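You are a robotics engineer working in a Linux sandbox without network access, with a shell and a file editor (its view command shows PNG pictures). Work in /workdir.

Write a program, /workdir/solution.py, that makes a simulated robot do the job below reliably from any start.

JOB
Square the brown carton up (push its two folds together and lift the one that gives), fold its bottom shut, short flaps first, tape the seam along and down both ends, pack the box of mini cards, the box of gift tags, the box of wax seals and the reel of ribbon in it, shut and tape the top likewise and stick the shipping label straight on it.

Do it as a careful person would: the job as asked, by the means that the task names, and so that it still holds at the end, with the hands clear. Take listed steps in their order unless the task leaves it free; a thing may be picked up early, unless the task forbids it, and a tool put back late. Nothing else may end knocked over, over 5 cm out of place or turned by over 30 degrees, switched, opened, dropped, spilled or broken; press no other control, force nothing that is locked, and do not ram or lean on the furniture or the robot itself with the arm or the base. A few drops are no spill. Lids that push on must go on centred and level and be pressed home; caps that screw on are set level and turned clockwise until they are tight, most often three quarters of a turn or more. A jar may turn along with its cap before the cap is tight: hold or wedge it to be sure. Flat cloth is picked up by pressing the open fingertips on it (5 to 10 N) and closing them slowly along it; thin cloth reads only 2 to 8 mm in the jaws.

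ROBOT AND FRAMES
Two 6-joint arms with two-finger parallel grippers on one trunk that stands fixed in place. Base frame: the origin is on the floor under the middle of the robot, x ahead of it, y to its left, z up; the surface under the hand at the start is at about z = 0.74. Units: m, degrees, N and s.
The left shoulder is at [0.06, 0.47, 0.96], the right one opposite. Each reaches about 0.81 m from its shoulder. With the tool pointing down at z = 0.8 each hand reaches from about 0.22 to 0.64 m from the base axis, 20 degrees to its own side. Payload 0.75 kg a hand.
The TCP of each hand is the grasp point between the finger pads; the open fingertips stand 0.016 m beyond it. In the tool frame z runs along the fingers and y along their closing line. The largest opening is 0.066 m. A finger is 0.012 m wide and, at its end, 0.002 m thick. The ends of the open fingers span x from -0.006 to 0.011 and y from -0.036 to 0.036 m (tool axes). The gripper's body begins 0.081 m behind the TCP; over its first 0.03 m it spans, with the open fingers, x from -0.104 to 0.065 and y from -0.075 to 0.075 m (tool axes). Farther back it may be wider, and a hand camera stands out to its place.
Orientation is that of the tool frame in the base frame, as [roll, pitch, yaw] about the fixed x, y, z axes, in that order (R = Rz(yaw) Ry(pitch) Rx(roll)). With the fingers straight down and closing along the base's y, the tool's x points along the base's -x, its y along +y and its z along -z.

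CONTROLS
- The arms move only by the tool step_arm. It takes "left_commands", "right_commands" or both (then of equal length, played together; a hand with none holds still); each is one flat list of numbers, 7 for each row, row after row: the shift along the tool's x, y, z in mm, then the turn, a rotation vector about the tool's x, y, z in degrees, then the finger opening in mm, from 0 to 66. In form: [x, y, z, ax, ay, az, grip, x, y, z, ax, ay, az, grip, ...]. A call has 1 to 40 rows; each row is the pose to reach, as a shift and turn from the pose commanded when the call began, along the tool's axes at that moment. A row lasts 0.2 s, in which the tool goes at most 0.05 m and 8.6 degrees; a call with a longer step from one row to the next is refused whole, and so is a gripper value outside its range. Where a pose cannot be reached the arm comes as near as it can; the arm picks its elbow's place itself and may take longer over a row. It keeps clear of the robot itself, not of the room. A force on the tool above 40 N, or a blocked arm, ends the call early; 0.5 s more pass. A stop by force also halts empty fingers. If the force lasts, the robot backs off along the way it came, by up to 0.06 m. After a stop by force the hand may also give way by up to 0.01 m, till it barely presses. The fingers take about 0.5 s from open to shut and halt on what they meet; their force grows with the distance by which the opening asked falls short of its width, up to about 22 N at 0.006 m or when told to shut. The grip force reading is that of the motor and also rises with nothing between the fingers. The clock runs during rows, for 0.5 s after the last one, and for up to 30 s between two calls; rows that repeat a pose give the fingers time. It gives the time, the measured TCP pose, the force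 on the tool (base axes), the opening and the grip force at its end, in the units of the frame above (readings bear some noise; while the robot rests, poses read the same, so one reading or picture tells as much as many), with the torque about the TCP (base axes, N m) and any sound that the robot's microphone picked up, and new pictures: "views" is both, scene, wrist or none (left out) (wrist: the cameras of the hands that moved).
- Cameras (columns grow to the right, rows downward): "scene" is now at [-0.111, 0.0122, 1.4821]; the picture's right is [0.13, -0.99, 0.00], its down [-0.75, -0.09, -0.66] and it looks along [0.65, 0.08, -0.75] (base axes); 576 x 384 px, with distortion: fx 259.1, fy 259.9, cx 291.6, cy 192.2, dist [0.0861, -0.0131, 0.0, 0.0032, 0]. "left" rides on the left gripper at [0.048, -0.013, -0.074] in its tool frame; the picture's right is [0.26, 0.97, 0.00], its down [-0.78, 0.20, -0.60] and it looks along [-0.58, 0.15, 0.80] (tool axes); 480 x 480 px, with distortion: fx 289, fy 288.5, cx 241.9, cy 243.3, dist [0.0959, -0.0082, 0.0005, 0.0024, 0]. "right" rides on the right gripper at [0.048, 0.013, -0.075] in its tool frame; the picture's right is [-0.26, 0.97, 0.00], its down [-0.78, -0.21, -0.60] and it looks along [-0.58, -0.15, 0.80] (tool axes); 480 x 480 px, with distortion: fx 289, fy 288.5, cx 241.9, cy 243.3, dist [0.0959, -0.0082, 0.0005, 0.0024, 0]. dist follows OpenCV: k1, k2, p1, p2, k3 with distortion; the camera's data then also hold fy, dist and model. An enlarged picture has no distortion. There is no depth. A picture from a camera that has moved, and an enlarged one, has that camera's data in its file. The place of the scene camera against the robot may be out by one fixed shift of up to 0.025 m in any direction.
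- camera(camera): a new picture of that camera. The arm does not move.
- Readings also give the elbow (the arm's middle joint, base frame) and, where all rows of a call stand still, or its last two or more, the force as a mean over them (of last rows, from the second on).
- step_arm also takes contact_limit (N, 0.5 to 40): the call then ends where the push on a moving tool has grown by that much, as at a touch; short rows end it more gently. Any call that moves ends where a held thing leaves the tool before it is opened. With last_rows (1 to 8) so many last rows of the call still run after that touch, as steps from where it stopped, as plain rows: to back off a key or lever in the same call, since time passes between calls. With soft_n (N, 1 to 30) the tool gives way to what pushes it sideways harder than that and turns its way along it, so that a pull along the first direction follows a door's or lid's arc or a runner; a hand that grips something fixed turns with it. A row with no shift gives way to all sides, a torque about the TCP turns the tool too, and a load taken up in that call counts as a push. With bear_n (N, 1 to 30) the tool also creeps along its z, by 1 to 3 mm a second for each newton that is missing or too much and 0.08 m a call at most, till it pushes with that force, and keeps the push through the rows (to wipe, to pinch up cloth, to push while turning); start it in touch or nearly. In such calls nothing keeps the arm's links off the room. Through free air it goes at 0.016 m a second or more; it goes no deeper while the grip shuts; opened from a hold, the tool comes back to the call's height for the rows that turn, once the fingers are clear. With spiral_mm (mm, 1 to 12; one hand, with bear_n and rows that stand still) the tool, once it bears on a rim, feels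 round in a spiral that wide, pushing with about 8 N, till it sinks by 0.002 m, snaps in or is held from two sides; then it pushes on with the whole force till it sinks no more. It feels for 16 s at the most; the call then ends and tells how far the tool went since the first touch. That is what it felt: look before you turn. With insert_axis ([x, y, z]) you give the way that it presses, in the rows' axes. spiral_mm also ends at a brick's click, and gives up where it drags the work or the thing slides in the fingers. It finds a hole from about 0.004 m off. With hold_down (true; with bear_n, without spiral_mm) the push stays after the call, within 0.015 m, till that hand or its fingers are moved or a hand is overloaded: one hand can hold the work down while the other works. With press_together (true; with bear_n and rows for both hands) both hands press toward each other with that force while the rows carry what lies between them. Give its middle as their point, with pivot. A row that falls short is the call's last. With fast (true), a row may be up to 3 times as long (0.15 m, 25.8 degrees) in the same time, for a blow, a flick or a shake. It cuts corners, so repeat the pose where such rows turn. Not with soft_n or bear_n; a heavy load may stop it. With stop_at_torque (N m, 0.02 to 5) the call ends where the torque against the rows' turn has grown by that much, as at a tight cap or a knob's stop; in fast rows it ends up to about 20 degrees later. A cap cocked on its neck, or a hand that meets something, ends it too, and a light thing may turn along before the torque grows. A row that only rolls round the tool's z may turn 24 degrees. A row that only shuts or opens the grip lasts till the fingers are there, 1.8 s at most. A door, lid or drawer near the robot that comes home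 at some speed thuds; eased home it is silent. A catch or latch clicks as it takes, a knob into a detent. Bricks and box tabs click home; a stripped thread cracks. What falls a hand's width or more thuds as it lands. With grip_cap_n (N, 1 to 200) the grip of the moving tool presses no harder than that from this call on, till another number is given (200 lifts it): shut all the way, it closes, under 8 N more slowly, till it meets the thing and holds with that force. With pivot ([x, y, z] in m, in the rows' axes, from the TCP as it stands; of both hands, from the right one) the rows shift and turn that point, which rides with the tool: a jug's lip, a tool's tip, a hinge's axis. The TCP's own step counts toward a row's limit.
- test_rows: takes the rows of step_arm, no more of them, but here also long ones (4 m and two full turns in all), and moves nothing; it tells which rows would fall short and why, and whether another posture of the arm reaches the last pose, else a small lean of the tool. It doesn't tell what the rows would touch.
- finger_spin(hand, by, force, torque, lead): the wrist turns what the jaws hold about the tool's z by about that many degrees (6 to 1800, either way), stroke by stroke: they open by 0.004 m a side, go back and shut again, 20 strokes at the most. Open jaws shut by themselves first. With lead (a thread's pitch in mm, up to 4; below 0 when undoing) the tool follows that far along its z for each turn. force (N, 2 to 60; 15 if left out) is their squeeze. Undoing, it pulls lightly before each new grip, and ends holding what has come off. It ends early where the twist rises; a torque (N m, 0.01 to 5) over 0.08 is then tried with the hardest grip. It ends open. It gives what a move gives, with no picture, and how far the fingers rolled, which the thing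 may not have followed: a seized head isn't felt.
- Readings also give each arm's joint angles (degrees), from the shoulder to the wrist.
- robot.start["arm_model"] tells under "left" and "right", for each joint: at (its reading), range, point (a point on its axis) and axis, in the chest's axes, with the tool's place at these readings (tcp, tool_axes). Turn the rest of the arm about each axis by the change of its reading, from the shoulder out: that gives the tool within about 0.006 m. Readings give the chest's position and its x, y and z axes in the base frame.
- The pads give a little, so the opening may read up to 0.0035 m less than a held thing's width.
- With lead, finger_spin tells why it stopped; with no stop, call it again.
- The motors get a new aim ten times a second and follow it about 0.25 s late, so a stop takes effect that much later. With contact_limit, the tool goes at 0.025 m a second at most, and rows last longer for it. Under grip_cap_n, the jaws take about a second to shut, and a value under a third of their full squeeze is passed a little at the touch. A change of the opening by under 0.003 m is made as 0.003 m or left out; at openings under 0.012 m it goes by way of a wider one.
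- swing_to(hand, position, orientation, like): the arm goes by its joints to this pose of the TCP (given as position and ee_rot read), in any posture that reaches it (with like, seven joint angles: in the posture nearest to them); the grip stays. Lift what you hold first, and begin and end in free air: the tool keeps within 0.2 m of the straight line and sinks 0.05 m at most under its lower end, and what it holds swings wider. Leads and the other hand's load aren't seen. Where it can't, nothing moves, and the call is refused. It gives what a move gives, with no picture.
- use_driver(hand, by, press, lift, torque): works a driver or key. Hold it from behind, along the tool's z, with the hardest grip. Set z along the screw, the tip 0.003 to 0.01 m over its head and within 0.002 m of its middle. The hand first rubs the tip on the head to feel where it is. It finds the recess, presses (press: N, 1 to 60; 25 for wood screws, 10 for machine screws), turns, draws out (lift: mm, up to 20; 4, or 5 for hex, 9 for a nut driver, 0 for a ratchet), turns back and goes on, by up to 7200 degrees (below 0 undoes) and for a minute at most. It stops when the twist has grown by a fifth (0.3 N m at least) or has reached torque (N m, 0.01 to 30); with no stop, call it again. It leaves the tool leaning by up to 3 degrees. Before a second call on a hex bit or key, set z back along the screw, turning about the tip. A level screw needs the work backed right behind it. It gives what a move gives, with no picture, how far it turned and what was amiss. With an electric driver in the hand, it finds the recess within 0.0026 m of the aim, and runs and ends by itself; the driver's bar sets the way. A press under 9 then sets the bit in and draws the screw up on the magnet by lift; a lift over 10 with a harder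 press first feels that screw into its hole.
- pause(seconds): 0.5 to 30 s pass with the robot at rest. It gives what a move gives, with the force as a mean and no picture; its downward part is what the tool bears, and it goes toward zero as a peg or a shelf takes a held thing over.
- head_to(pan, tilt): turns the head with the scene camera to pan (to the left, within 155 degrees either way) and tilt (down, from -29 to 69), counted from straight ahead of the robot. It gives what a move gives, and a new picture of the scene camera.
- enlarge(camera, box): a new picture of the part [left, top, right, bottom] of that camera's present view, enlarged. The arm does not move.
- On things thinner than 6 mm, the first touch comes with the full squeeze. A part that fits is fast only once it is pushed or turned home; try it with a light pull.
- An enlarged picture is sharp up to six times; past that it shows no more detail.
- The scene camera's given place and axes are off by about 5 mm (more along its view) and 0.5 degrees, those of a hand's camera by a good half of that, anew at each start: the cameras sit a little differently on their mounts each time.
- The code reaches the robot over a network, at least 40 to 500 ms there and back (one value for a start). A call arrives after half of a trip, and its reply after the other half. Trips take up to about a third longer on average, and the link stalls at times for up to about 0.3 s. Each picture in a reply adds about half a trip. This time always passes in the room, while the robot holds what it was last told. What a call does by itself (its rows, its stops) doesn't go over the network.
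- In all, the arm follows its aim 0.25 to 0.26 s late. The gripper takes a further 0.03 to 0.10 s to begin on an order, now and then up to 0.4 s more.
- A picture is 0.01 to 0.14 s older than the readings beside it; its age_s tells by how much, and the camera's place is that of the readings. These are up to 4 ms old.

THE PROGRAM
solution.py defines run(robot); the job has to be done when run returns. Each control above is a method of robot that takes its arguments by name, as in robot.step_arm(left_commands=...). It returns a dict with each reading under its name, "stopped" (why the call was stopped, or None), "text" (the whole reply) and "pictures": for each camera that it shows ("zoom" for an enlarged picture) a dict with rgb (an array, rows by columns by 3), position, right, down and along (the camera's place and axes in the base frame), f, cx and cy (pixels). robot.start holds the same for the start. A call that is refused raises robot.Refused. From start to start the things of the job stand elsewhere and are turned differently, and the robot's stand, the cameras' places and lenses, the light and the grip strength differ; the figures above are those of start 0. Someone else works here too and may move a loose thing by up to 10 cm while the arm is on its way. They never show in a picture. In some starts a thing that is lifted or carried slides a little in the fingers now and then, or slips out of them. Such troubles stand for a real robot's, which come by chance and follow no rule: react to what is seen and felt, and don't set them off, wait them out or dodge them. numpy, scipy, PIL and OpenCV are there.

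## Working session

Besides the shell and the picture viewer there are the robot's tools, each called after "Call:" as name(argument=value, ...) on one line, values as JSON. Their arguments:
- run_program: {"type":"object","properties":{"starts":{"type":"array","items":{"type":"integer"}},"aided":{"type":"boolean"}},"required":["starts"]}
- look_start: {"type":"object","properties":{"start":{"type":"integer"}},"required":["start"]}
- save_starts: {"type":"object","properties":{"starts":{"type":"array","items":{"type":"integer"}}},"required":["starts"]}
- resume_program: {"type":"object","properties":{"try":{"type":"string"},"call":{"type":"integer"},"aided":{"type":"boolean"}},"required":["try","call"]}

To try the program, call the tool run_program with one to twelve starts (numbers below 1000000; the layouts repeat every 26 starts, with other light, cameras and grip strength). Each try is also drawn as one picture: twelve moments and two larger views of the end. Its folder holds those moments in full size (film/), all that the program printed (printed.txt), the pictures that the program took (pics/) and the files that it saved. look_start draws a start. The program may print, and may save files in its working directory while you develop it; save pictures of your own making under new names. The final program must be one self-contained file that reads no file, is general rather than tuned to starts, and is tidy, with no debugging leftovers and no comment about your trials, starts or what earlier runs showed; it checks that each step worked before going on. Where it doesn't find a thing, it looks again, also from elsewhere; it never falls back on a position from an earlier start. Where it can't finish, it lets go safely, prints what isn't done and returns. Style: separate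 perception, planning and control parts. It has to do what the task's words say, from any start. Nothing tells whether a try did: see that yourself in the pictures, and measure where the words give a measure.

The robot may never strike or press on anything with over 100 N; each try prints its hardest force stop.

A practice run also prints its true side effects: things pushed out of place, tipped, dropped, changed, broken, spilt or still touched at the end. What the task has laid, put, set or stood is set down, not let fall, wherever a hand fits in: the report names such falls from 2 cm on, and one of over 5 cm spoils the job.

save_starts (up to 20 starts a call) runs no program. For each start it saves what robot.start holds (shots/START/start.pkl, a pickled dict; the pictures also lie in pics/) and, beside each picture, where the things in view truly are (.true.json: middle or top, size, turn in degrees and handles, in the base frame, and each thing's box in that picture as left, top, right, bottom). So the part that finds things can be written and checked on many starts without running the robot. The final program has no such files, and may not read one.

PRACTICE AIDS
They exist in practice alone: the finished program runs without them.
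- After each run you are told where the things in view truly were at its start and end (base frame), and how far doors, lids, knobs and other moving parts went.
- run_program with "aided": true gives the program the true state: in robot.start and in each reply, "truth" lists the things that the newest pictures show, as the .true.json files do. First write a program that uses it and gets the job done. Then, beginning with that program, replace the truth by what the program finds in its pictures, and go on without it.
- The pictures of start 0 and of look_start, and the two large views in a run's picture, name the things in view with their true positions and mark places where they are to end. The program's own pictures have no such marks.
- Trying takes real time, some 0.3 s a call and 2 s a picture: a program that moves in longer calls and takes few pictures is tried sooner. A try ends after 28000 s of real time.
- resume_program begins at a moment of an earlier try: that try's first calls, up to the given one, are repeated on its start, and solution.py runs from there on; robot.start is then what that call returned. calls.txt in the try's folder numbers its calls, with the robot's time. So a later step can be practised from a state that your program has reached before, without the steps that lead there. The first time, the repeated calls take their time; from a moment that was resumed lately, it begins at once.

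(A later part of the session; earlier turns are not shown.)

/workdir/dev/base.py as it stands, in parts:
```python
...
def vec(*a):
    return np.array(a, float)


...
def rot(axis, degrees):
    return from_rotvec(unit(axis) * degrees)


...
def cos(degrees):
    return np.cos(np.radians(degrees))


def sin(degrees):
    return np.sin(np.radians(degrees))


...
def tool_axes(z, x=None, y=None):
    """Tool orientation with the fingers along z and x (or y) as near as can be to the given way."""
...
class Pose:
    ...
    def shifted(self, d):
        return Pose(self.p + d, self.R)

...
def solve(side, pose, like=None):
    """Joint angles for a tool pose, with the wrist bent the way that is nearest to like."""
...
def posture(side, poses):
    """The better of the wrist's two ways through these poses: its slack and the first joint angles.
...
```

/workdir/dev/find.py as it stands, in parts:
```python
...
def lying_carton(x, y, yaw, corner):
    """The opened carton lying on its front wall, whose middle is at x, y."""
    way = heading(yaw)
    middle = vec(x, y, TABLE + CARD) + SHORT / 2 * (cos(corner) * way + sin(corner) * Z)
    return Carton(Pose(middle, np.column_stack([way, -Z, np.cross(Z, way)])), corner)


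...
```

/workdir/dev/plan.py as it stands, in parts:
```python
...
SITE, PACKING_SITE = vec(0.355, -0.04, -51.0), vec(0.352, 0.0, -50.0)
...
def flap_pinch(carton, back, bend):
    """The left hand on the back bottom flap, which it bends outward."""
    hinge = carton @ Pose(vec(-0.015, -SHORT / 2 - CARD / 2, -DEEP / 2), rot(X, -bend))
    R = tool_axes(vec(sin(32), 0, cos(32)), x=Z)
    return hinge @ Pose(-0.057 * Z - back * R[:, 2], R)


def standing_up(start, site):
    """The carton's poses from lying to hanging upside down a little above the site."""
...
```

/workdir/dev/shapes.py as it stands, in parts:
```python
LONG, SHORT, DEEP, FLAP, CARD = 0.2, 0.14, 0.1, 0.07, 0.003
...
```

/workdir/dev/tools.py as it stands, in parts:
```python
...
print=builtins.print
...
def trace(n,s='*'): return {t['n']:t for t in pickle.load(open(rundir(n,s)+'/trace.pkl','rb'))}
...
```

```bash
cd /workdir && for s in 27 30 33; do echo "== $s"; grep -vE "goods|hand |width|calib|near r|pushed r" runs/088_start$s/log.txt | sed -E 's/stopped=stopped in//' | cut -c1-190 | tail -$([ $s = 27 ] && echo 12 || echo 28); done
```

```text
== 27
#187 standing [0.3573, -0.0396] [-50.9, 88.7, -0.3, 0.1, 1.8, 1.1] 0.85  TRUE 0.3599 -0.0404 -51.9 90.5
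#197 standing [0.3569, -0.0388] [-50.3, 89.8, -0.8, 44.0, 0.3, 44.8] 0.86 [np.float64(0.66)] TRUE 0.3598 -0.0393 -51.5 90.2 lb=46.3 rb=45.0
#201 pliers l tip=[0.2888, 0.0246, 0.8764] err=[-0.1, 0.2, 4.9] rerr=[-0.7, -0.5, -0.5] w=0.0462 gf=1.0 q=[63, 33, 75, -1, 70, -84]
#208 standing [0.3489, -0.0303] [-51.2, 90.5, -0.8, 43.6, 0.2, 60.5] 0.78 [np.float64(0.78)] TRUE 0.3519 -0.0307 -52.3 89.6 lb=90.5 rb=44.8
#208 TROUBLE a short flap does not stay down ['<lambda>:1620', 'crease:1590']
#213 pliers l tip=[0.2814, 0.035, 0.8758] err=[-0.4, 1.2, 4.3] rerr=[-0.6, -0.4, -0.0] w=0.0462 gf=0.3 q=[63, 30, 79, -1, 68, -84]
#220 standing [0.3433, -0.0217] [-50.8, 90.8, -0.5, 43.5, 0.2, 60.0] 0.77 [np.float64(0.77)] TRUE 0.3458 -0.0226 -51.9 89.2 lb=96.1 rb=44.7
#220 TROUBLE a short flap does not stay down ['<lambda>:1620', 'crease:1590']
#225 pliers l tip=[0.2749, 0.0426, 0.8751] err=[-1.0, 0.7, 3.6] rerr=[-0.2, -0.2, -0.1] w=0.0462 gf=0.5 q=[64, 29, 82, -1, 67, -84]
#232 standing [0.3363, -0.0144] [-51.2, 91.0, -0.6, 43.4, 0.2, 60.1] 0.79 [np.float64(0.79)] TRUE 0.3393 -0.0153 -52.3 89.0 lb=97.0 rb=44.6
FAILED Trouble('a short flap does not stay down') ['run:1620', 'persist:1308', '<lambda>:1620', 'crease:1590']
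wall 866 s, sim 466.2 calls 232
== 30
#88 flat [0.3719, -0.1306, -77.3085] -> [0.3719, -0.1306, -77.3085] ['box of gift tags']
#88 drag box of gift tags left [0.5821, 0.1938, 0.7864]
#99 flat [0.372, -0.1306, -77.2722] -> [0.372, -0.1306, -77.2722] []
#102 lying [0.3565, -0.0627] [-77.2, 1.8] 0.91  TRUE 0.36 -0.062 -77.3 2.0
    0.022 -3.5 [  2.2 -11.1  -1.9]
#114 lying [0.3601, -0.0592] [-77.5, 37.7] 0.79  TRUE 0.361 -0.06 -77.3 39.0
    sweep 48 126.9 139.3 [ -0.2 -11.2   0.5]
    sweep 56 126.0 139.6 [ -0.1 -10.5   3.4]
    sweep 64 126.0 140.6 [ -0.9 -10.1   4.9]
#118 lying [0.3609, -0.0605] [-77.9, 62.2] 0.72  TRUE 0.361 -0.06 -77.3 63.0
    sweep 72 126.0 139.5 [-1.  -8.3  6.3]
    sweep 82 126.0 140.5 [-10.7 -10.7  15.8]
    sweep 92 126.0 141.6 [-6.2 -8.2 15.8]
    sweep 102 126.0 141.9 [-4.5 -5.4 15.7]
    sweep 112 126.0 133.5 [-6.8 -6.3  2.2]
    sweep 122 126.0 122.9 [ -8.9 -12.2   4.3]
#127 lying [0.3577, -0.0669] [-77.4, 124.7] 0.79  TRUE 0.358 -0.068 -77.9 124.2
    sweep 136 126.0 124.1 [ -9.  -11.8   5.6]
#129 lying [0.3571, -0.0651] [-77.9, 135.9] 0.72  TRUE 0.357 -0.065 -77.9 135.0
#132 lying [0.353, -0.0539] [-78.1, 89.8] 0.84  TRUE 0.354 -0.055 -77.9 90.7
#135 lying [0.353, -0.0536] [-78.1, 89.8] 0.84  TRUE 0.354 -0.055 -77.9 90.7
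#141 pinch l tip=[0.2629, -0.0669, 0.8984] err=[0.5, -2.5, 3.7] rerr=[-1.2, -0.0, -0.1] w=0.0 gf=21.3 q=[89, 42, 91, -95, 66, 49]
#141 TROUBLE the flap is not between the fingers ['stand_up:1544']
#146 lying [0.3636, -0.0543] [-81.3, 92.4] 0.47  TRUE 0.372 -0.053 -80.8 69.7
#146 TROUBLE the carton does not lie as it should ['stand_up:1531', 'see_lying:1225']
#149 lying [0.3633, -0.0541] [-81.2, 92.4] 0.47  TRUE 0.372 -0.053 -80.8 69.7
FAILED Trouble('the carton does not lie as it should') ['run:1556', 'persist:1308', 'stand_up:1531', 'see_lying:1225']
wall 585 s, sim 267.9 calls 149
== 33
    sweep 56 126.0 135.7 [-10.8 -20.8  14.7]
    sweep 64 128.4 136.5 [ -9.6 -16.    9.7]
#174 lying [0.4501, 0.0775] [-105.9, 61.9] 0.68  TRUE 0.446 0.076 -105.7 63.2
    sweep 72 127.4 135.7 [ -9.1 -13.9  10.2]
    sweep 82 126.0 137.6 [ -8.3 -13.3  11.2]
    sweep 92 126.0 139.4 [ -7.4 -11.8   9.5]
    sweep 102 126.0 141.2 [ -7.1 -10.    9.3]
    sweep 112 126.0 134.0 [-10.3 -13.4   1.1]
    sweep 122 126.0 119.8 [-15.9 -19.2   2.2]
#183 lying [0.4477, 0.0753] [-105.4, 123.9] 0.81  TRUE 0.443 0.075 -105.0 123.9
    sweep 136 127.0 123.2 [-15.4 -20.5   1.5]
#185 lying [0.4483, 0.0813] [-105.2, 134.8] 0.76  TRUE 0.444 0.081 -105.0 135.0
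    sweep 139 128.4 127.6 [-14.7 -21.6   4.9]
#187 lying [0.452, 0.0935] [-105.1, 134.9] 0.76  TRUE 0.448 0.093 -104.5 135.0
  !! #188 right beyond reach by 0.008
    sweep 142 130.1 125.7 [-15.3 -21.9   6.9]
#189 lying [0.4553, 0.1036] [-105.0, 134.8] 0.75  TRUE 0.451 0.103 -104.5 135.0
  !! #191 right beyond reach by 0.023
#192 lying [0.4573, 0.1287] [-104.1, 92.5] 0.89  TRUE 0.453 0.128 -103.9 92.3
#195 lying [0.4573, 0.1288] [-104.2, 92.6] 0.87  TRUE 0.453 0.128 -103.9 92.3
#201 pinch l tip=[0.375, 0.1634, 0.894] err=[2.1, -2.1, -0.7] rerr=[-0.2, -0.6, 0.2] w=0.0023 gf=24.2 q=[40, 18, 147, 0, -61, -84]
#202 TROUBLE an arm was stopped: out of reach ['stand_up:1545', 'go:1132', 'play:1953']
  #203 step_arm  row 13 (left hand): the force on the tool changed by as much as was asked; the  []
#208 lying [0.4579, 0.1302] [-102.1, 86.8] 0.05  TRUE 0.316 0.013 -92.9 87.5
#208 TROUBLE the carton does not lie as it should ['stand_up:1531', 'see_lying:1225']
#211 lying [0.4574, 0.1311] [-103.4, 87.3] 0.06  TRUE 0.316 0.013 -92.9 87.5
FAILED Trouble('the carton does not lie as it should') ['run:1556', 'persist:1308', 'stand_up:1531', 'see_lying:1225']
wall 812 s, sim 447.9 calls 211
```

```bash
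cd /workdir && grep -vE "goods|hand |width|calib|near r|pushed r" runs/088_start35/log.txt | sed -E 's/stopped=stopped in//' | cut -c1-130 | sed -n 8,48p; grep -n "top kin\|standing" runs/088_start26/log.txt | sed -n 6,9p | cut -c1-200; ls runs/088_start26/pic | sed -n '/^29/,/^34/p' | tr '\n' ' '; python3 dev/mm.py 3 0.75 88:26 301-333
```

```text
    0.027 -1.0 [-14.5 -24.2   8.2]
    0.032 -0.9 [-14.7 -25.6   9.4]
    0.036 -0.5 [-15.5 -28.4  11. ]
#98 lying [0.4144, -0.0092] [-107.3, 34.2] 0.84  TRUE 0.419 -0.007 -107.4 35.3
  #99 step_arm  row 1 (right hand): the force on the tool passed its limit at 40 N (the reading []
#99 TROUBLE an arm was stopped: stopped in row 1 (right hand): the force on the tool passed its limit at 40 N (the readings are fr
#104 lying [0.4162, -0.0064] [-106.1, 7.6] 0.8  TRUE n o   t r u t h
#107 lying [0.4163, -0.0063] [-106.0, 7.4] 0.8  TRUE 0.423 -0.004 -106.3 7.6
    sweep 16 126.0 129.2 [-2.4 -6.7 -7.1]
    sweep 24 126.0 129.1 [-3.7 -7.7 -6.6]
    sweep 32 126.0 128.9 [-2.8 -8.6 -2.3]
    sweep 40 126.0 129.8 [ -4.2 -10.6  -3. ]
    sweep 48 126.0 130.1 [-3.4 -8.7 -1.4]
    sweep 56 126.0 130.7 [ -8.9 -10.9   1.7]
    sweep 64 126.0 126.9 [-10.  -10.2   4.9]
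#124 lying [0.4215, 0.0019] [-105.8, 62.0] 0.75  TRUE 0.428 0.003 -106.3 63.6
    sweep 72 126.0 128.2 [-11.8 -10.1   4.1]
    sweep 82 126.0 129.1 [ -9.1 -10.5   3.5]
    sweep 92 126.0 123.9 [ -9.2 -11.    0.7]
    sweep 102 126.0 124.1 [-10.1  -9.6   1.2]
    sweep 112 126.0 127.1 [-14.9 -24.3   9.7]
  #131 step_arm  row 2 (right hand): the force on the tool passed its limit at 40 N (the reading []
#131 TROUBLE an arm was stopped: stopped in row 2 (right hand): the force on the tool passed its limit at 40 N (the readings are f
#136 lying [0.4252, -0.0102] [-103.5, 22.9] 0.97  TRUE 0.431 -0.008 -103.9 23.900000000000006
#139 lying [0.425, -0.0102] [-103.5, 23.1] 0.95  TRUE 0.431 -0.008 -103.9 23.9
    sweep 32 126.0 132.1 [ -4.9 -11.8  -1.6]
    sweep 40 126.0 132.3 [ -7.  -12.3  -0.2]
    sweep 48 126.0 131.7 [-3.6 -7.8 -2.6]
    sweep 56 126.0 132.1 [-8.3 -7.5 -1.3]
    sweep 64 126.0 128.6 [-10.3  -9.    1.9]
#152 lying [0.4281, -0.0051] [-103.7, 62.7] 0.77  TRUE 0.434 -0.004 -103.9 64.4
    sweep 72 126.0 129.6 [-11.4 -10.2   4.6]
    sweep 82 126.0 129.6 [-10.  -10.2   3.4]
    sweep 92 126.0 125.6 [ -9.9 -10.3   0.1]
    sweep 102 126.0 123.7 [-10.7 -10.8   0.2]
    sweep 112 126.0 127.4 [-17.6 -28.7  11.9]
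  #159 step_arm  row 2 (right hand): the force on the tool passed its limit at 41 N (the reading []
#159 TROUBLE an arm was stopped: stopped in row 2 (right hand): the force on the tool passed its limit at 41 N (the readings are f
#164 lying [0.4285, -0.023] [-101.2, 25.3] 0.98  TRUE 0.434 -0.021 -101.5 26.599999999999994
#167 lying [0.428, -0.023] [-101.2, 25.8] 0.97  TRUE 0.434 -0.021 -101.5 26.6
    sweep 32 126.0 131.0 [ -6.1 -13.1  -2.9]
70:#263 standing [0.3668, -0.0458] [-49.1, 91.3, -0.9, 86.9, 2.0, 96.6] 0.83 [np.float64(0.62), np.float64(0.65)] TRUE 0.3623 -0.0445 -48.7 89.2 rb=88.9
71:#271 standing [0.3649, -0.0437] [-49.2, 92.3, 85.1, 92.0, 85.7, 92.0] 0.47  TRUE 0.3609 -0.0425 -49.0 87.5 bb=90.3 fb=90.3 lb=92.9 rb=90.1
72:#280 standing [0.3651, -0.0439] [-49.1, 92.3, 90.0, 92.0, 89.7, 92.0] 0.67  TRUE 0.3599 -0.0435 -49.0 87.5 bb=89.7 fb=90.4 lb=92.8 rb=90.9
78:#307 top kin roller [-56.9, 0.8, 14.8] w 0.0216 F [-10.0, 14.0, 13.0] carton [359.9, -43.5] -49.0 bb=90.2 bt=0.8 fb=90.5 TRUE roller [-53.5, 3.1, 11.5] beta 3.3 side 2.0 turn 5.7
292_zoom.png 294_zoom.png 296_zoom.png 301_zoom.png 307_zoom.png 316_zoom.png 320_zoom.png 331_zoom.png 332_zoom.png 335_right.png 337_zoom.png 345_zoom.png /workdir/runs/088_start26 6 (1296, 576)
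```

View /workdir/out/m.png

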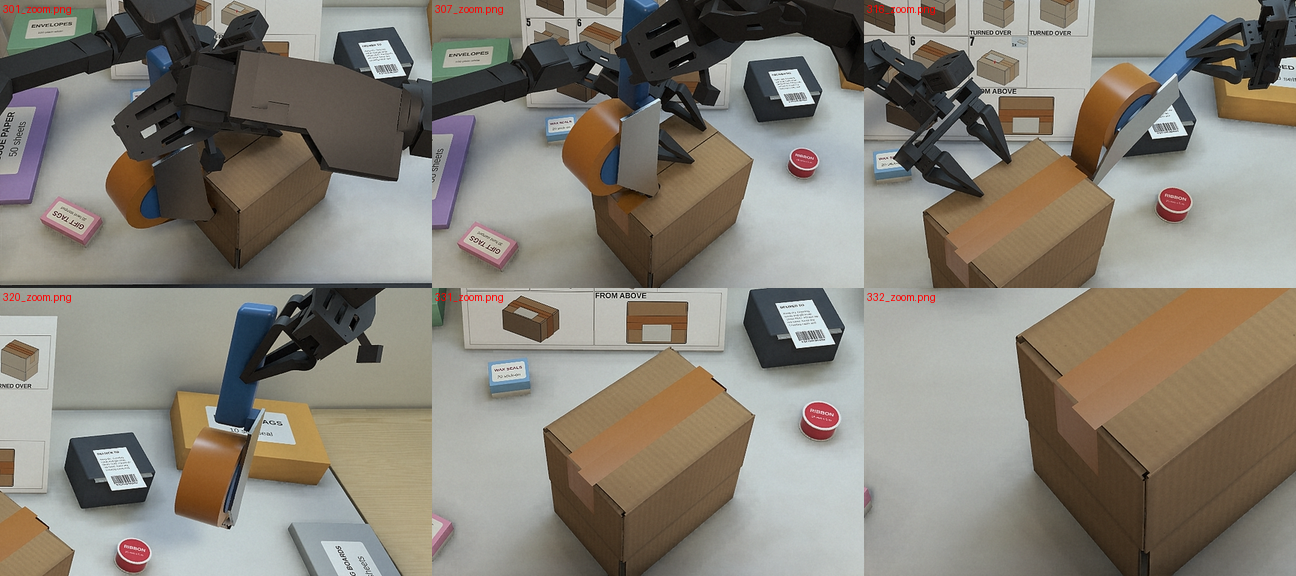

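```bash
cd /workdir && cat > /tmp/t.py <<'E'
exec(open('/workdir/dev/tools.py').read())
T=trace(88,30)
for n in range(133,143):
    r=T[n]['reply']; print(n,T[n]['name'],r.get('t'),r.get('left_position'),r.get('left_joint angles'),r.get('left_grip_width'),r.get('left_force'),T[n]['args'].get('like') and np.round(T[n]['args']['like']))
T=trace(88,35)
for n in range(92,100):
    r=T[n]['reply']; print(n,T[n]['name'],r.get('right_position'),r.get('right_force'),r.get('left_force'))
E
python3 /tmp/t.py; ls runs/088_start30/film; grep -vE "goods|hand |width|calib" runs/088_start33/log.txt | cut -c1-120 | sed -n 8,36p
```

```text
133 step_arm 245.0 [0.3181, 0.1635, 0.911] [34.4, 2.2, 0.0, 136.6, 94.9, 32.6, -126.0] 0.05 [2.6, -4.4, -5.7] None
134 swing_to 247.1 [0.3182, 0.1635, 0.9114] [34.4, 2.2, 0.0, 136.6, 94.9, 32.7, -126.0] 0.05 [2.7, -3.4, -6.5] [ 15. -30.   0. 111.   0. 100.  -0.]
135 enlarge None None None None None None
136 swing_to 251.7 [0.2019, -0.0364, 0.9907] [94.2, 24.7, 0.0, 94.5, -78.7, 66.1, 33.4] 0.05 [1.8, 7.9, 2.1] [ 95.  24.   0.  95. -81.  67.  36.]
137 step_arm 252.9 [0.208, -0.037, 0.9041] [93.9, 35.2, 0.0, 97.0, -85.8, 65.7, 46.8] 0.0452 [-0.2, 1.4, 3.9] None
138 step_arm 253.8 [0.2096, -0.0384, 0.9084] [93.7, 35.0, 0.0, 97.0, -86.8, 65.8, 47.2] 0.0452 [-0.2, 0.9, -8.0] None
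139 step_arm 254.7 [0.2106, -0.0399, 0.9146] [93.6, 34.5, 0.0, 96.8, -87.1, 65.8, 47.7] 0.0452 [-1.2, 2.8, -8.0] None
140 step_arm 256.3 [0.2522, -0.0605, 0.8979] [88.9, 41.5, 0.0, 91.2, -94.9, 65.9, 48.5] 0.045 [-1.4, 10.2, 5.4] None
141 step_arm 257.5 [0.2538, -0.0594, 0.8967] [88.7, 41.7, 0.0, 91.2, -94.9, 66.1, 48.7] 0.0 [-1.6, 11.0, 4.8] None
142 step_arm 260.1 [0.2272, -0.0524, 1.0358] [92.0, 25.7, 0.0, 88.9, -85.3, 68.7, 28.3] 0.0 [0.4, -1.6, -8.0] None
92 step_arm [0.3445, -0.2516, 0.7979] [-3.0, -9.2, -7.6] [-5.4, 7.4, 10.2]
93 step_arm [0.3456, -0.2503, 0.7995] [-10.9, -15.6, 7.9] [-5.2, 7.4, 10.0]
94 step_arm [0.3472, -0.2485, 0.7961] [-14.5, -24.2, 8.2] [-3.4, 8.4, 13.2]
95 step_arm [0.3481, -0.2449, 0.795] [-14.7, -25.6, 9.4] [-2.8, 10.6, 13.1]
96 step_arm [0.3495, -0.2433, 0.7935] [-15.5, -28.4, 11.0] [-1.8, 11.3, 14.2]
97 step_arm [0.3541, -0.2212, 0.8414] [-2.8, -6.9, -6.6] [-1.4, 10.4, 13.0]
98 enlarge None None None
99 step_arm [0.3624, -0.2186, 0.8416] [3.9, -1.1, 2.2] [-5.3, 3.4, 2.0]
00_0s.png
01_16s.png
02_39s.png
03_64s.png
04_80s.png
05_95s.png
06_123s.png
07_147s.png
08_173s.png
09_204s.png
10_240s.png
11_268s.png
#110 flat [0.3802, -0.0612, -71.6989] -> [0.415, -0.0067, -108.0] []
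#123 flat [0.4186, -0.0109, -106.8745] -> [0.4186, -0.0109, -106.8745] []
#126 lying [0.4387, 0.056] [-106.8, 1.9] 0.92  TRUE 0.435 0.055 -106.8 2.0
#134 near r tip=[0.3654, -0.1832, 0.745] err=[-0.6, 0.8, -0.3] rerr=[-0.1, 0.1, 0.5] w=0.0495 gf=0.0 q=[36, 27, 121, 49,
#135 pushed r tip=[0.3721, -0.1709, 0.7464] err=[0.5, -5.0, -2.0] rerr=[-0.2, 0.3, 0.0] w=0.0495 gf=0.1 q=[37, 28, 118, 
    0.022 -5.5 [-8.8 -7.3  3.9]
#139 lying [0.4414, 0.0626] [-106.6, 2.1] 0.73  TRUE 0.438 0.062 -106.3 2.0
#139 TROUBLE the fold does not rise ['square:1513', 'lift_fold:1462']
#144 lying [0.4415, 0.0628] [-106.5, 2.0] 0.94  TRUE n o   t r u t h
gun 0.93 [0.4167, -0.3189] 2.5
label 0.72 [0.6765, -0.2095] 6.0
#152 flat [0.4217, -0.0042, -106.503] -> [0.4217, -0.0042, -106.503] []
#155 lying [0.4414, 0.0627] [-106.5, 1.9] 0.94  TRUE 0.438 0.062 -106.3 2.0
#163 near r tip=[0.3693, -0.1778, 0.7433] err=[-1.0, -0.1, -0.6] rerr=[-0.1, 0.0, 0.3] w=0.0495 gf=0.1 q=[36, 28, 120, 4
#164 pushed r tip=[0.3751, -0.1648, 0.7442] err=[-0.6, -5.2, -2.7] rerr=[-0.4, 0.4, -0.4] w=0.0495 gf=0.0 q=[38, 29, 117
    0.022 -0.7 [-11.1 -16.    4.4]
    0.027 -3.4 [-12.7 -20.6   5.1]
#169 lying [0.4481, 0.0736] [-106.1, 36.2] 0.89  TRUE 0.443 0.073 -105.7 37.5
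    sweep 40 126.0 134.5 [-17.1 -27.6  15.8]
    sweep 48 132.6 135.1 [-2.6 -8.3 -4.8]
    sweep 56 126.0 135.7 [-10.8 -20.8  14.7]
    sweep 64 128.4 136.5 [ -9.6 -16.    9.7]
#174 lying [0.4501, 0.0775] [-105.9, 61.9] 0.68  TRUE 0.446 0.076 -105.7 63.2
    sweep 72 127.4 135.7 [ -9.1 -13.9  10.2]
    sweep 82 126.0 137.6 [ -8.3 -13.3  11.2]
    sweep 92 126.0 139.4 [ -7.4 -11.8   9.5]
    sweep 102 126.0 141.2 [ -7.1 -10.    9.3]
    sweep 112 126.0 134.0 [-10.3 -13.4   1.1]
    sweep 122 126.0 119.8 [-15.9 -19.2   2.2]
```

```bash
cd /workdir && cat > /tmp/t.py <<'E'
exec(open('/workdir/dev/tools.py').read())
print(trace(88,33)[202]['reply']['text'][:0], [l for l in trace(88,33)[202]['reply']['text'].split('\n') if 'reach' in l])
def ways(x,y,yaw):
    start=lying_carton(x,y,yaw,90).pose
    poses=standing_up(start,SITE)
    way=[flap_pinch(pose,0,14-1.4*i) for i,pose in enumerate(poses)]
    before=[flap_pinch(start,0.06,22).shifted(0.14*Z),flap_pinch(start,0.05,20)]
    return before+way+[way[-1].shifted(-0.041*Z)]+[flap_pinch(poses[-1],b,0).shifted(-0.04*Z) for b in (0.04,0.11)]
for yaw in (-68,-88,-108):
  for x in (0.35,0.39,0.43,0.47):
    row=[]
    for y in (-0.09,-0.05,0,0.04,0.08,0.12):
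        w=ways(x,y,yaw); sl,q=posture('left',w); m=[]
        for p in w: q=solve('left',p,q); m.append(abs(q[4]))
        row.append(f'{sl:4.0f}/{min(m):3.0f}/{q[4]:4.0f}')
    print(yaw,x,*row)
w=ways(0.457,0.129,-104); sl,q=posture('left',w)
for p in w: q=solve('left',p,q); print(q.round())
E
python3 /tmp/t.py
```

```text
 ['left hand out of reach, approached as far as the arm can: row 10 (row 10: joint 6 at its end (1 is at the shoulder); short by 0.013 m and 3.0 degrees)']
-68 0.35   14/ 43/  55   21/ 43/  55   29/ 43/  55   34/ 43/  55   39/ 43/  55   43/ 43/  55
-68 0.39   14/ 43/  55   21/ 43/  55   29/ 43/  55   34/ 43/  55   38/ 43/  55   43/ 43/  55
-68 0.43   13/ 43/  55   20/ 43/  55   28/ 43/  55   33/ 43/  55   38/ 43/  55   42/ 43/  55
-68 0.47   11/ 43/  55   19/ 43/  55   27/ 43/  55   32/ 43/  55   37/ 43/  55   41/ 43/  55
-88 0.35   30/ 43/  55   35/ 43/  55   41/ 43/  55   45/ 43/  55   36/ 43/  55   28/ 43/  55
-88 0.39   30/ 43/  55   35/ 43/  55   40/ 43/  55   44/ 43/  55   36/ 43/  55   28/ 41/  55
-88 0.43   29/ 43/  55   34/ 43/  55   40/ 42/  55   43/ 41/  55   38/ 40/  55   30/ 38/  55
-88 0.47   28/ 42/  55   33/ 41/  55   38/ 39/  55   40/ 37/  55   35/ 35/  55   29/ 31/  55
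-108 0.35   32/ 29/  55   28/ 28/  55   24/ 26/  55   20/ 24/  55   15/ 20/  55   10/ 15/  55
-108 0.39   26/ 23/  55   21/ 21/  55   15/ 18/  55   11/ 15/  55    5/  9/  55   -3/  1/  55
-108 0.43   19/ 17/  55   14/ 15/  55    8/ 12/  55    2/  9/  55  -15/  7/ -55  -16/ 11/ -55
-108 0.47   12/ 12/  55    7/ 10/  55   -1/  9/  55  -18/  9/ -55  -18/ 12/ -55  -19/ 15/ -55
[ 41. -29. 143. -50.  -9. -31.]
[ 42.   3. 155.  -7. -52. -76.]
[ 44.  18. 147.  -3. -63. -82.]
[ 52.   5. 140.  14. -37. -87.]
[  56.   -1.  130.   50.  -21. -115.]
[  59.   -0.  118.  104.  -20. -161.]
[ 59.   3. 107. 132. -28. 177.]
[ 59.   7.  96. 146. -37. 171.]
[ 58.  11.  87. 155. -44. 169.]
[ 57.  15.  80. 162. -50. 171.]
[ 56.  18.  76. 168. -53. 175.]
[ 55.  20.  75. 173. -53. 179.]
[  54.   21.   77.  178.  -50. -177.]
[  54.   23.   82.  178.  -43. -176.]
[  54.   17.   84.  178.  -47. -176.]
[  54.    9.   85.  178.  -55. -176.]
```

```bash
cd /workdir && cat > /tmp/t.py <<'E'
exec(open('/workdir/dev/tools.py').read())
def flap_pinch(carton, back, bend, skew):
    hinge = carton @ Pose(vec(-0.015, -SHORT / 2 - CARD / 2, -DEEP / 2), rot(X, -bend))
    R = tool_axes(vec(sin(skew), 0, cos(skew)), x=Z)
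    return hinge @ Pose(-0.057 * Z - back * R[:, 2], R)
def ways(x,y,yaw,k):
    start=lying_carton(x,y,yaw,90).pose
    poses=standing_up(start,SITE)
    way=[flap_pinch(pose,0,14-1.4*i,k) for i,pose in enumerate(poses)]
    before=[flap_pinch(start,0.06,22,k).shifted(0.14*Z),flap_pinch(start,0.05,20,k)]
    return before+way+[way[-1].shifted(-0.041*Z)]+[flap_pinch(poses[-1],b,0,k).shifted(-0.04*Z) for b in (0.04,0.11)]
for k in (45,56):
 for yaw in (-88,-112):
  for x in (0.39,0.47):
    row=[]
    for y in (-0.09,0,0.04,0.08,0.12):
        w=ways(x,y,yaw,k); sl,q=posture('left',w); m=[]
        for p in w: q=solve('left',p,q); m.append(abs(q[4]))
        row.append(f'{sl:4.0f}/{min(m):3.0f}/{q[4]:4.0f}')
    print(k,yaw,x,*row)
E
python3 /tmp/t.py; cat dev/tidy_test.py
```

```text
45 -88 0.39   33/ 22/  31   33/ 22/  31   29/ 22/  31   25/ 22/  31   20/ 22/  31
45 -88 0.47   30/ 22/  31   20/ 22/  31   15/ 21/  31    9/ 18/  31    3/ 15/  31
45 -112 0.39  -15/ 11/ -31  -17/  8/ -31  -19/  8/ -31   23/  7/  31   19/  6/  31
45 -112 0.47   35/  5/  31   42/  3/  31   41/  4/  31   37/  7/  31   34/  6/  31
56 -88 0.39   21/  4/  10   12/  4/  10    8/  4/ -10    8/  4/ -10    6/  4/ -10
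56 -88 0.47    8/  4/  10    2/  4/ -10    1/  4/ -10   -1/  4/ -10   -3/  4/ -10
56 -112 0.39   37/  1/  10   38/  4/  10   33/  4/  10  -40/  4/ -10  -40/  4/ -10
56 -112 0.47  -40/  4/ -10  -40/  4/ -10  -40/  4/ -10  -40/  4/ -10  -40/  4/ -10
exec(open('/workdir/dev/maps.py').read().split("if __name__")[0])
import time
from multiprocessing import Pool
def sim(s):
    T=LAY[s]; im=base(s); o=[]
    goods={n:level(t[0],t[1],TABLE+GOODS[n][0][2],t[2]) for n,t in zip(GOODS,T['goods'])}
    tools=tool_blocks(level(T['G'][0],T['G'][1],0,T['G'][2]),level(T['L'][0],T['L'][1],0,T['L'][2]+90))
    t=layout(s).get('pack of tissue paper'); tis=block(level(*t['centre'],t['yaw']) if t else level(0.5,{0:.41,6:.46,7:.51,16:.47}.get(s,max(0.38,max(g[1] for g in T['goods'])+0.12)),0,0),0.26,0.13,0.016)
    place=vec(*T['C'])
    if s==11: place[2]=wrap(place[2]+180)
    def bare_for(extra):
        B=[tis]+extra+[good_block(n,t) for n,t in goods.items()]+tools
        return lambda P: np.minimum(np.minimum(gaps(P,B),P[:,0]-(0.285 if s==9 else 0.235)),(tis[0].p[1]+0.065)-P[:,1])
    def do(n,r,col):
        kind,m=r
        new=m[2]@grasp(*m[1]).inv() if kind=='carry' else goods[n].shifted(m[1][-1].p-m[1][0].p)
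        o.append(f"{kind}-{n.split()[-1]}-{m[0][0]}{m[1][1] if kind=='carry' else ''}")
        cv2.line(im,px(goods[n].p),px(new.p),col); goods[n]=new; rect(im,new,*GOODS[n][0][:2],col)
    t0=time.time(); left=set()
    for k in range(14):
        way,moved=plan_squaring(place,goods,tools)
        hard=[n for n in goods if n not in moved and n not in left and not packing_grasp(n,goods[n],tools+[DECK])]; r=None
        for n in sorted(moved,key=lambda n:-goods[n].p[1])+hard:
            blocks=[DECK,flat_block(place)]+tools+[good_block(m,t) for m,t in goods.items() if m!=n]
            r=Errand(n,goods[n],blocks,working_room(way),bare_for([flat_block(place)])).plan()
            if r: break
            left.add(n)
        if r: do(n,r,(0,160,0))
        elif moved: o.append('STUCK'+str(moved)); break
        elif len(way)>1:
            w=plan_slide(way); n=len(w['left']) if w['left'] and w['right'] else 0
            if not n: o.append('NOSLIDE'); break
            place=way[n-1].copy(); place[2]=wrap(place[2]); o.append(f'slide{np.round(place,2).tolist()}')
        else: break
    rect(im,level(place[0],place[1],0,place[2]),0.34,0.24,(0,160,0),1)
    o.append('|'); carton=open_carton_blocks(level(0.352,0,0,-50))
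    for n in list(GOODS):
        for k in range(4):
            blocks=[DECK]+tools+[good_block(m,t) for m,t in goods.items() if m!=n]
            r=packing_grasp(n,goods[n],blocks)
            if r: o.append(f'{r[0][0]}{r[1][1]}'); goods.pop(n); break
            r=Errand(n,goods[n],blocks+carton,carton,bare_for(carton)).plan()
            if not r: o.append('STUCK '+n); goods.pop(n); break
            do(n,r,(0,190,190))
    return f'{s} {time.time()-t0:.0f}s '+' '.join(o),im
R=Pool(2).map(sim,[int(a) for a in sys.argv[1:]] or range(26),1)
for r in R: print(r[0])
sheet([r[1] for r in R],5)
```

```bash
cd /workdir && sed -i 's/for k in (45,56)/for k in (22,12)/' /tmp/t.py && python3 /tmp/t.py
```

```text
22 -88 0.39   26/ 60/  74   38/ 57/  74   42/ 56/  74   42/ 54/  74   36/ 53/  74
22 -88 0.47   16/ 53/  74   36/ 50/  74   40/ 49/  74   42/ 47/  74   39/ 45/  74
22 -112 0.39   37/ 30/  74   26/ 27/  74   21/ 24/  74   16/ 20/  74    9/ 14/  74
22 -112 0.47   25/ 19/  74   12/ 13/  74    6/  9/  74   -1/  5/  74  -19/  6/ -74
12 -88 0.39  -32/ 71/  97    7/ 67/  97   14/ 66/  97   14/ 65/  97   14/ 63/  97
12 -88 0.47  -51/ 64/  97   -8/ 60/  97    5/ 59/  97   14/ 58/  97   14/ 56/  97
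12 -112 0.39  -19/ 45/  97    9/ 43/  97   14/ 41/  97   14/ 40/  97   14/ 38/  97
12 -112 0.47  -38/ 34/  97   -6/ 29/  97    6/ 26/  97   14/ 22/  97   13/ 16/  97
```

```bash
cd /workdir && grep -E "goods|hand |width|flat|carry|drag" runs/088_start31/log.txt | cut -c1-170 | head -20; grep -h " grip " runs/088_start*/log.txt | awk '{print $4,$5,$6}' | tr -d '[]' | awk '{printf "%.0f ", $1}'; echo; grep -h "^gun" runs/088_start29/log.txt runs/088_start35/log.txt; grep -h "down kin" runs/088_start*/log.txt | sed -E 's/kin roller//; s/carton .* TRUE//' | cut -c1-150 | awk 'NR%4==1'
```

```text
#66 goods [(0.93, [0.3819, 0.1486], -2), (0.88, [0.3459, 0.2646], -68), (0.74, [0.5846, 0.0112], -1), (0.85, [0.5639, 0.2226], 0)]
#66 flat [0.355, -0.124, -93.4145] -> [0.375, -0.06, -108.0] ['box of mini cards']
#66 carry box of mini cards left [0.28, 0.4177, 0.7721]
#72 hand box of mini cards left (0, 2, 0) 0.9 [0.5, -1.4, 0.0] 0.0
   width 0.0541
#89 goods [(0.93, [0.2786, 0.4259], -90), (0.87, [0.3459, 0.2646], -68), (0.74, [0.5846, 0.0112], -1), (0.84, [0.5639, 0.2226], 0)]
#89 flat [0.355, -0.124, -93.4131] -> [0.375, -0.06, -108.0] []
#89 drag box of wax seals left [0.619, 0.148, 0.7882]
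#101 goods [(0.93, [0.2786, 0.4259], -90), (0.87, [0.3459, 0.2646], -68), (0.75, [0.6192, 0.1446], -1), (0.84, [0.5639, 0.2226], 0)]
#101 flat [0.3551, -0.124, -93.408] -> [0.415, -0.0333, -98.0] []
#115 goods [(0.93, [0.2786, 0.4259], -90), (0.88, [0.3459, 0.2646], -68), (0.74, [0.6199, 0.1446], -1), (0.84, [0.5639, 0.2226], 0)]
#115 flat [0.4166, -0.0379, -96.3744] -> [0.4166, -0.0379, -96.3744] []
27 43 44 38 25 46 46 33 23 44 44 37 23 41 43 37 26 42 42 30 26 43 42 32 38 38 39 43 43 33 28 43 43 32 33 43 43 24 33 44 44 25 34 43 43 25 33 42 42 25 30 40 40 32 28 46 45 27 28 44 43 32 29 41 40 33 26 42 43 36 30 46 45 34 26 48 47 35 25 43 43 35 
gun 0.93 [0.5136, -0.5191] -0.7
gun 0.93 [0.5135, -0.519] -0.8
gun 0.93 [0.5112, -0.5256] -0.5
gun 0.93 [0.5104, -0.528] 1.4
gun 0.93 [0.5118, -0.5286] -0.1
gun 0.93 [0.4858, -0.3594] 5.9
gun 0.93 [0.4858, -0.3594] 5.9
gun 0.93 [0.4798, -0.3628] 7.5
gun 0.93 [0.4812, -0.3668] 9.2
gun 0.93 [0.4814, -0.3653] 9.5
#316 down  [106.7, 0.6, -25.8] w 0.0228 F [11.0, 1.0, 3.0]  roller [117.4, 9.0, -50.3] beta 62.4 side 1.0 turn -0.8
#263 down  [107.9, 0.1, -26.2] w 0.0228 F [8.0, -0.0, 2.0]  roller [118.5, 11.5, -51.1] beta 62.6 side 1.0 turn -0.1
#277 down  [106.5, -0.1, -27.2] w 0.0232 F [8.0, 0.0, 2.0]  roller [118.6, 3.6, -56.6] beta 61.8 side 1.0 turn 0.2
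#258 down  [105.0, 1.7, -28.3] w 0.0226 F [5.0, 0.0, 1.0]  roller [119.2, 8.5, -55.4] beta 62.5 side 1.0 turn 0.5
#360 down  [107.5, -1.9, -29.6] w 0.0227 F [9.0, 0.0, 0.0]  roller [117.5, 6.0, -55.3] beta 62.6 side 0.0 turn 0.6
```

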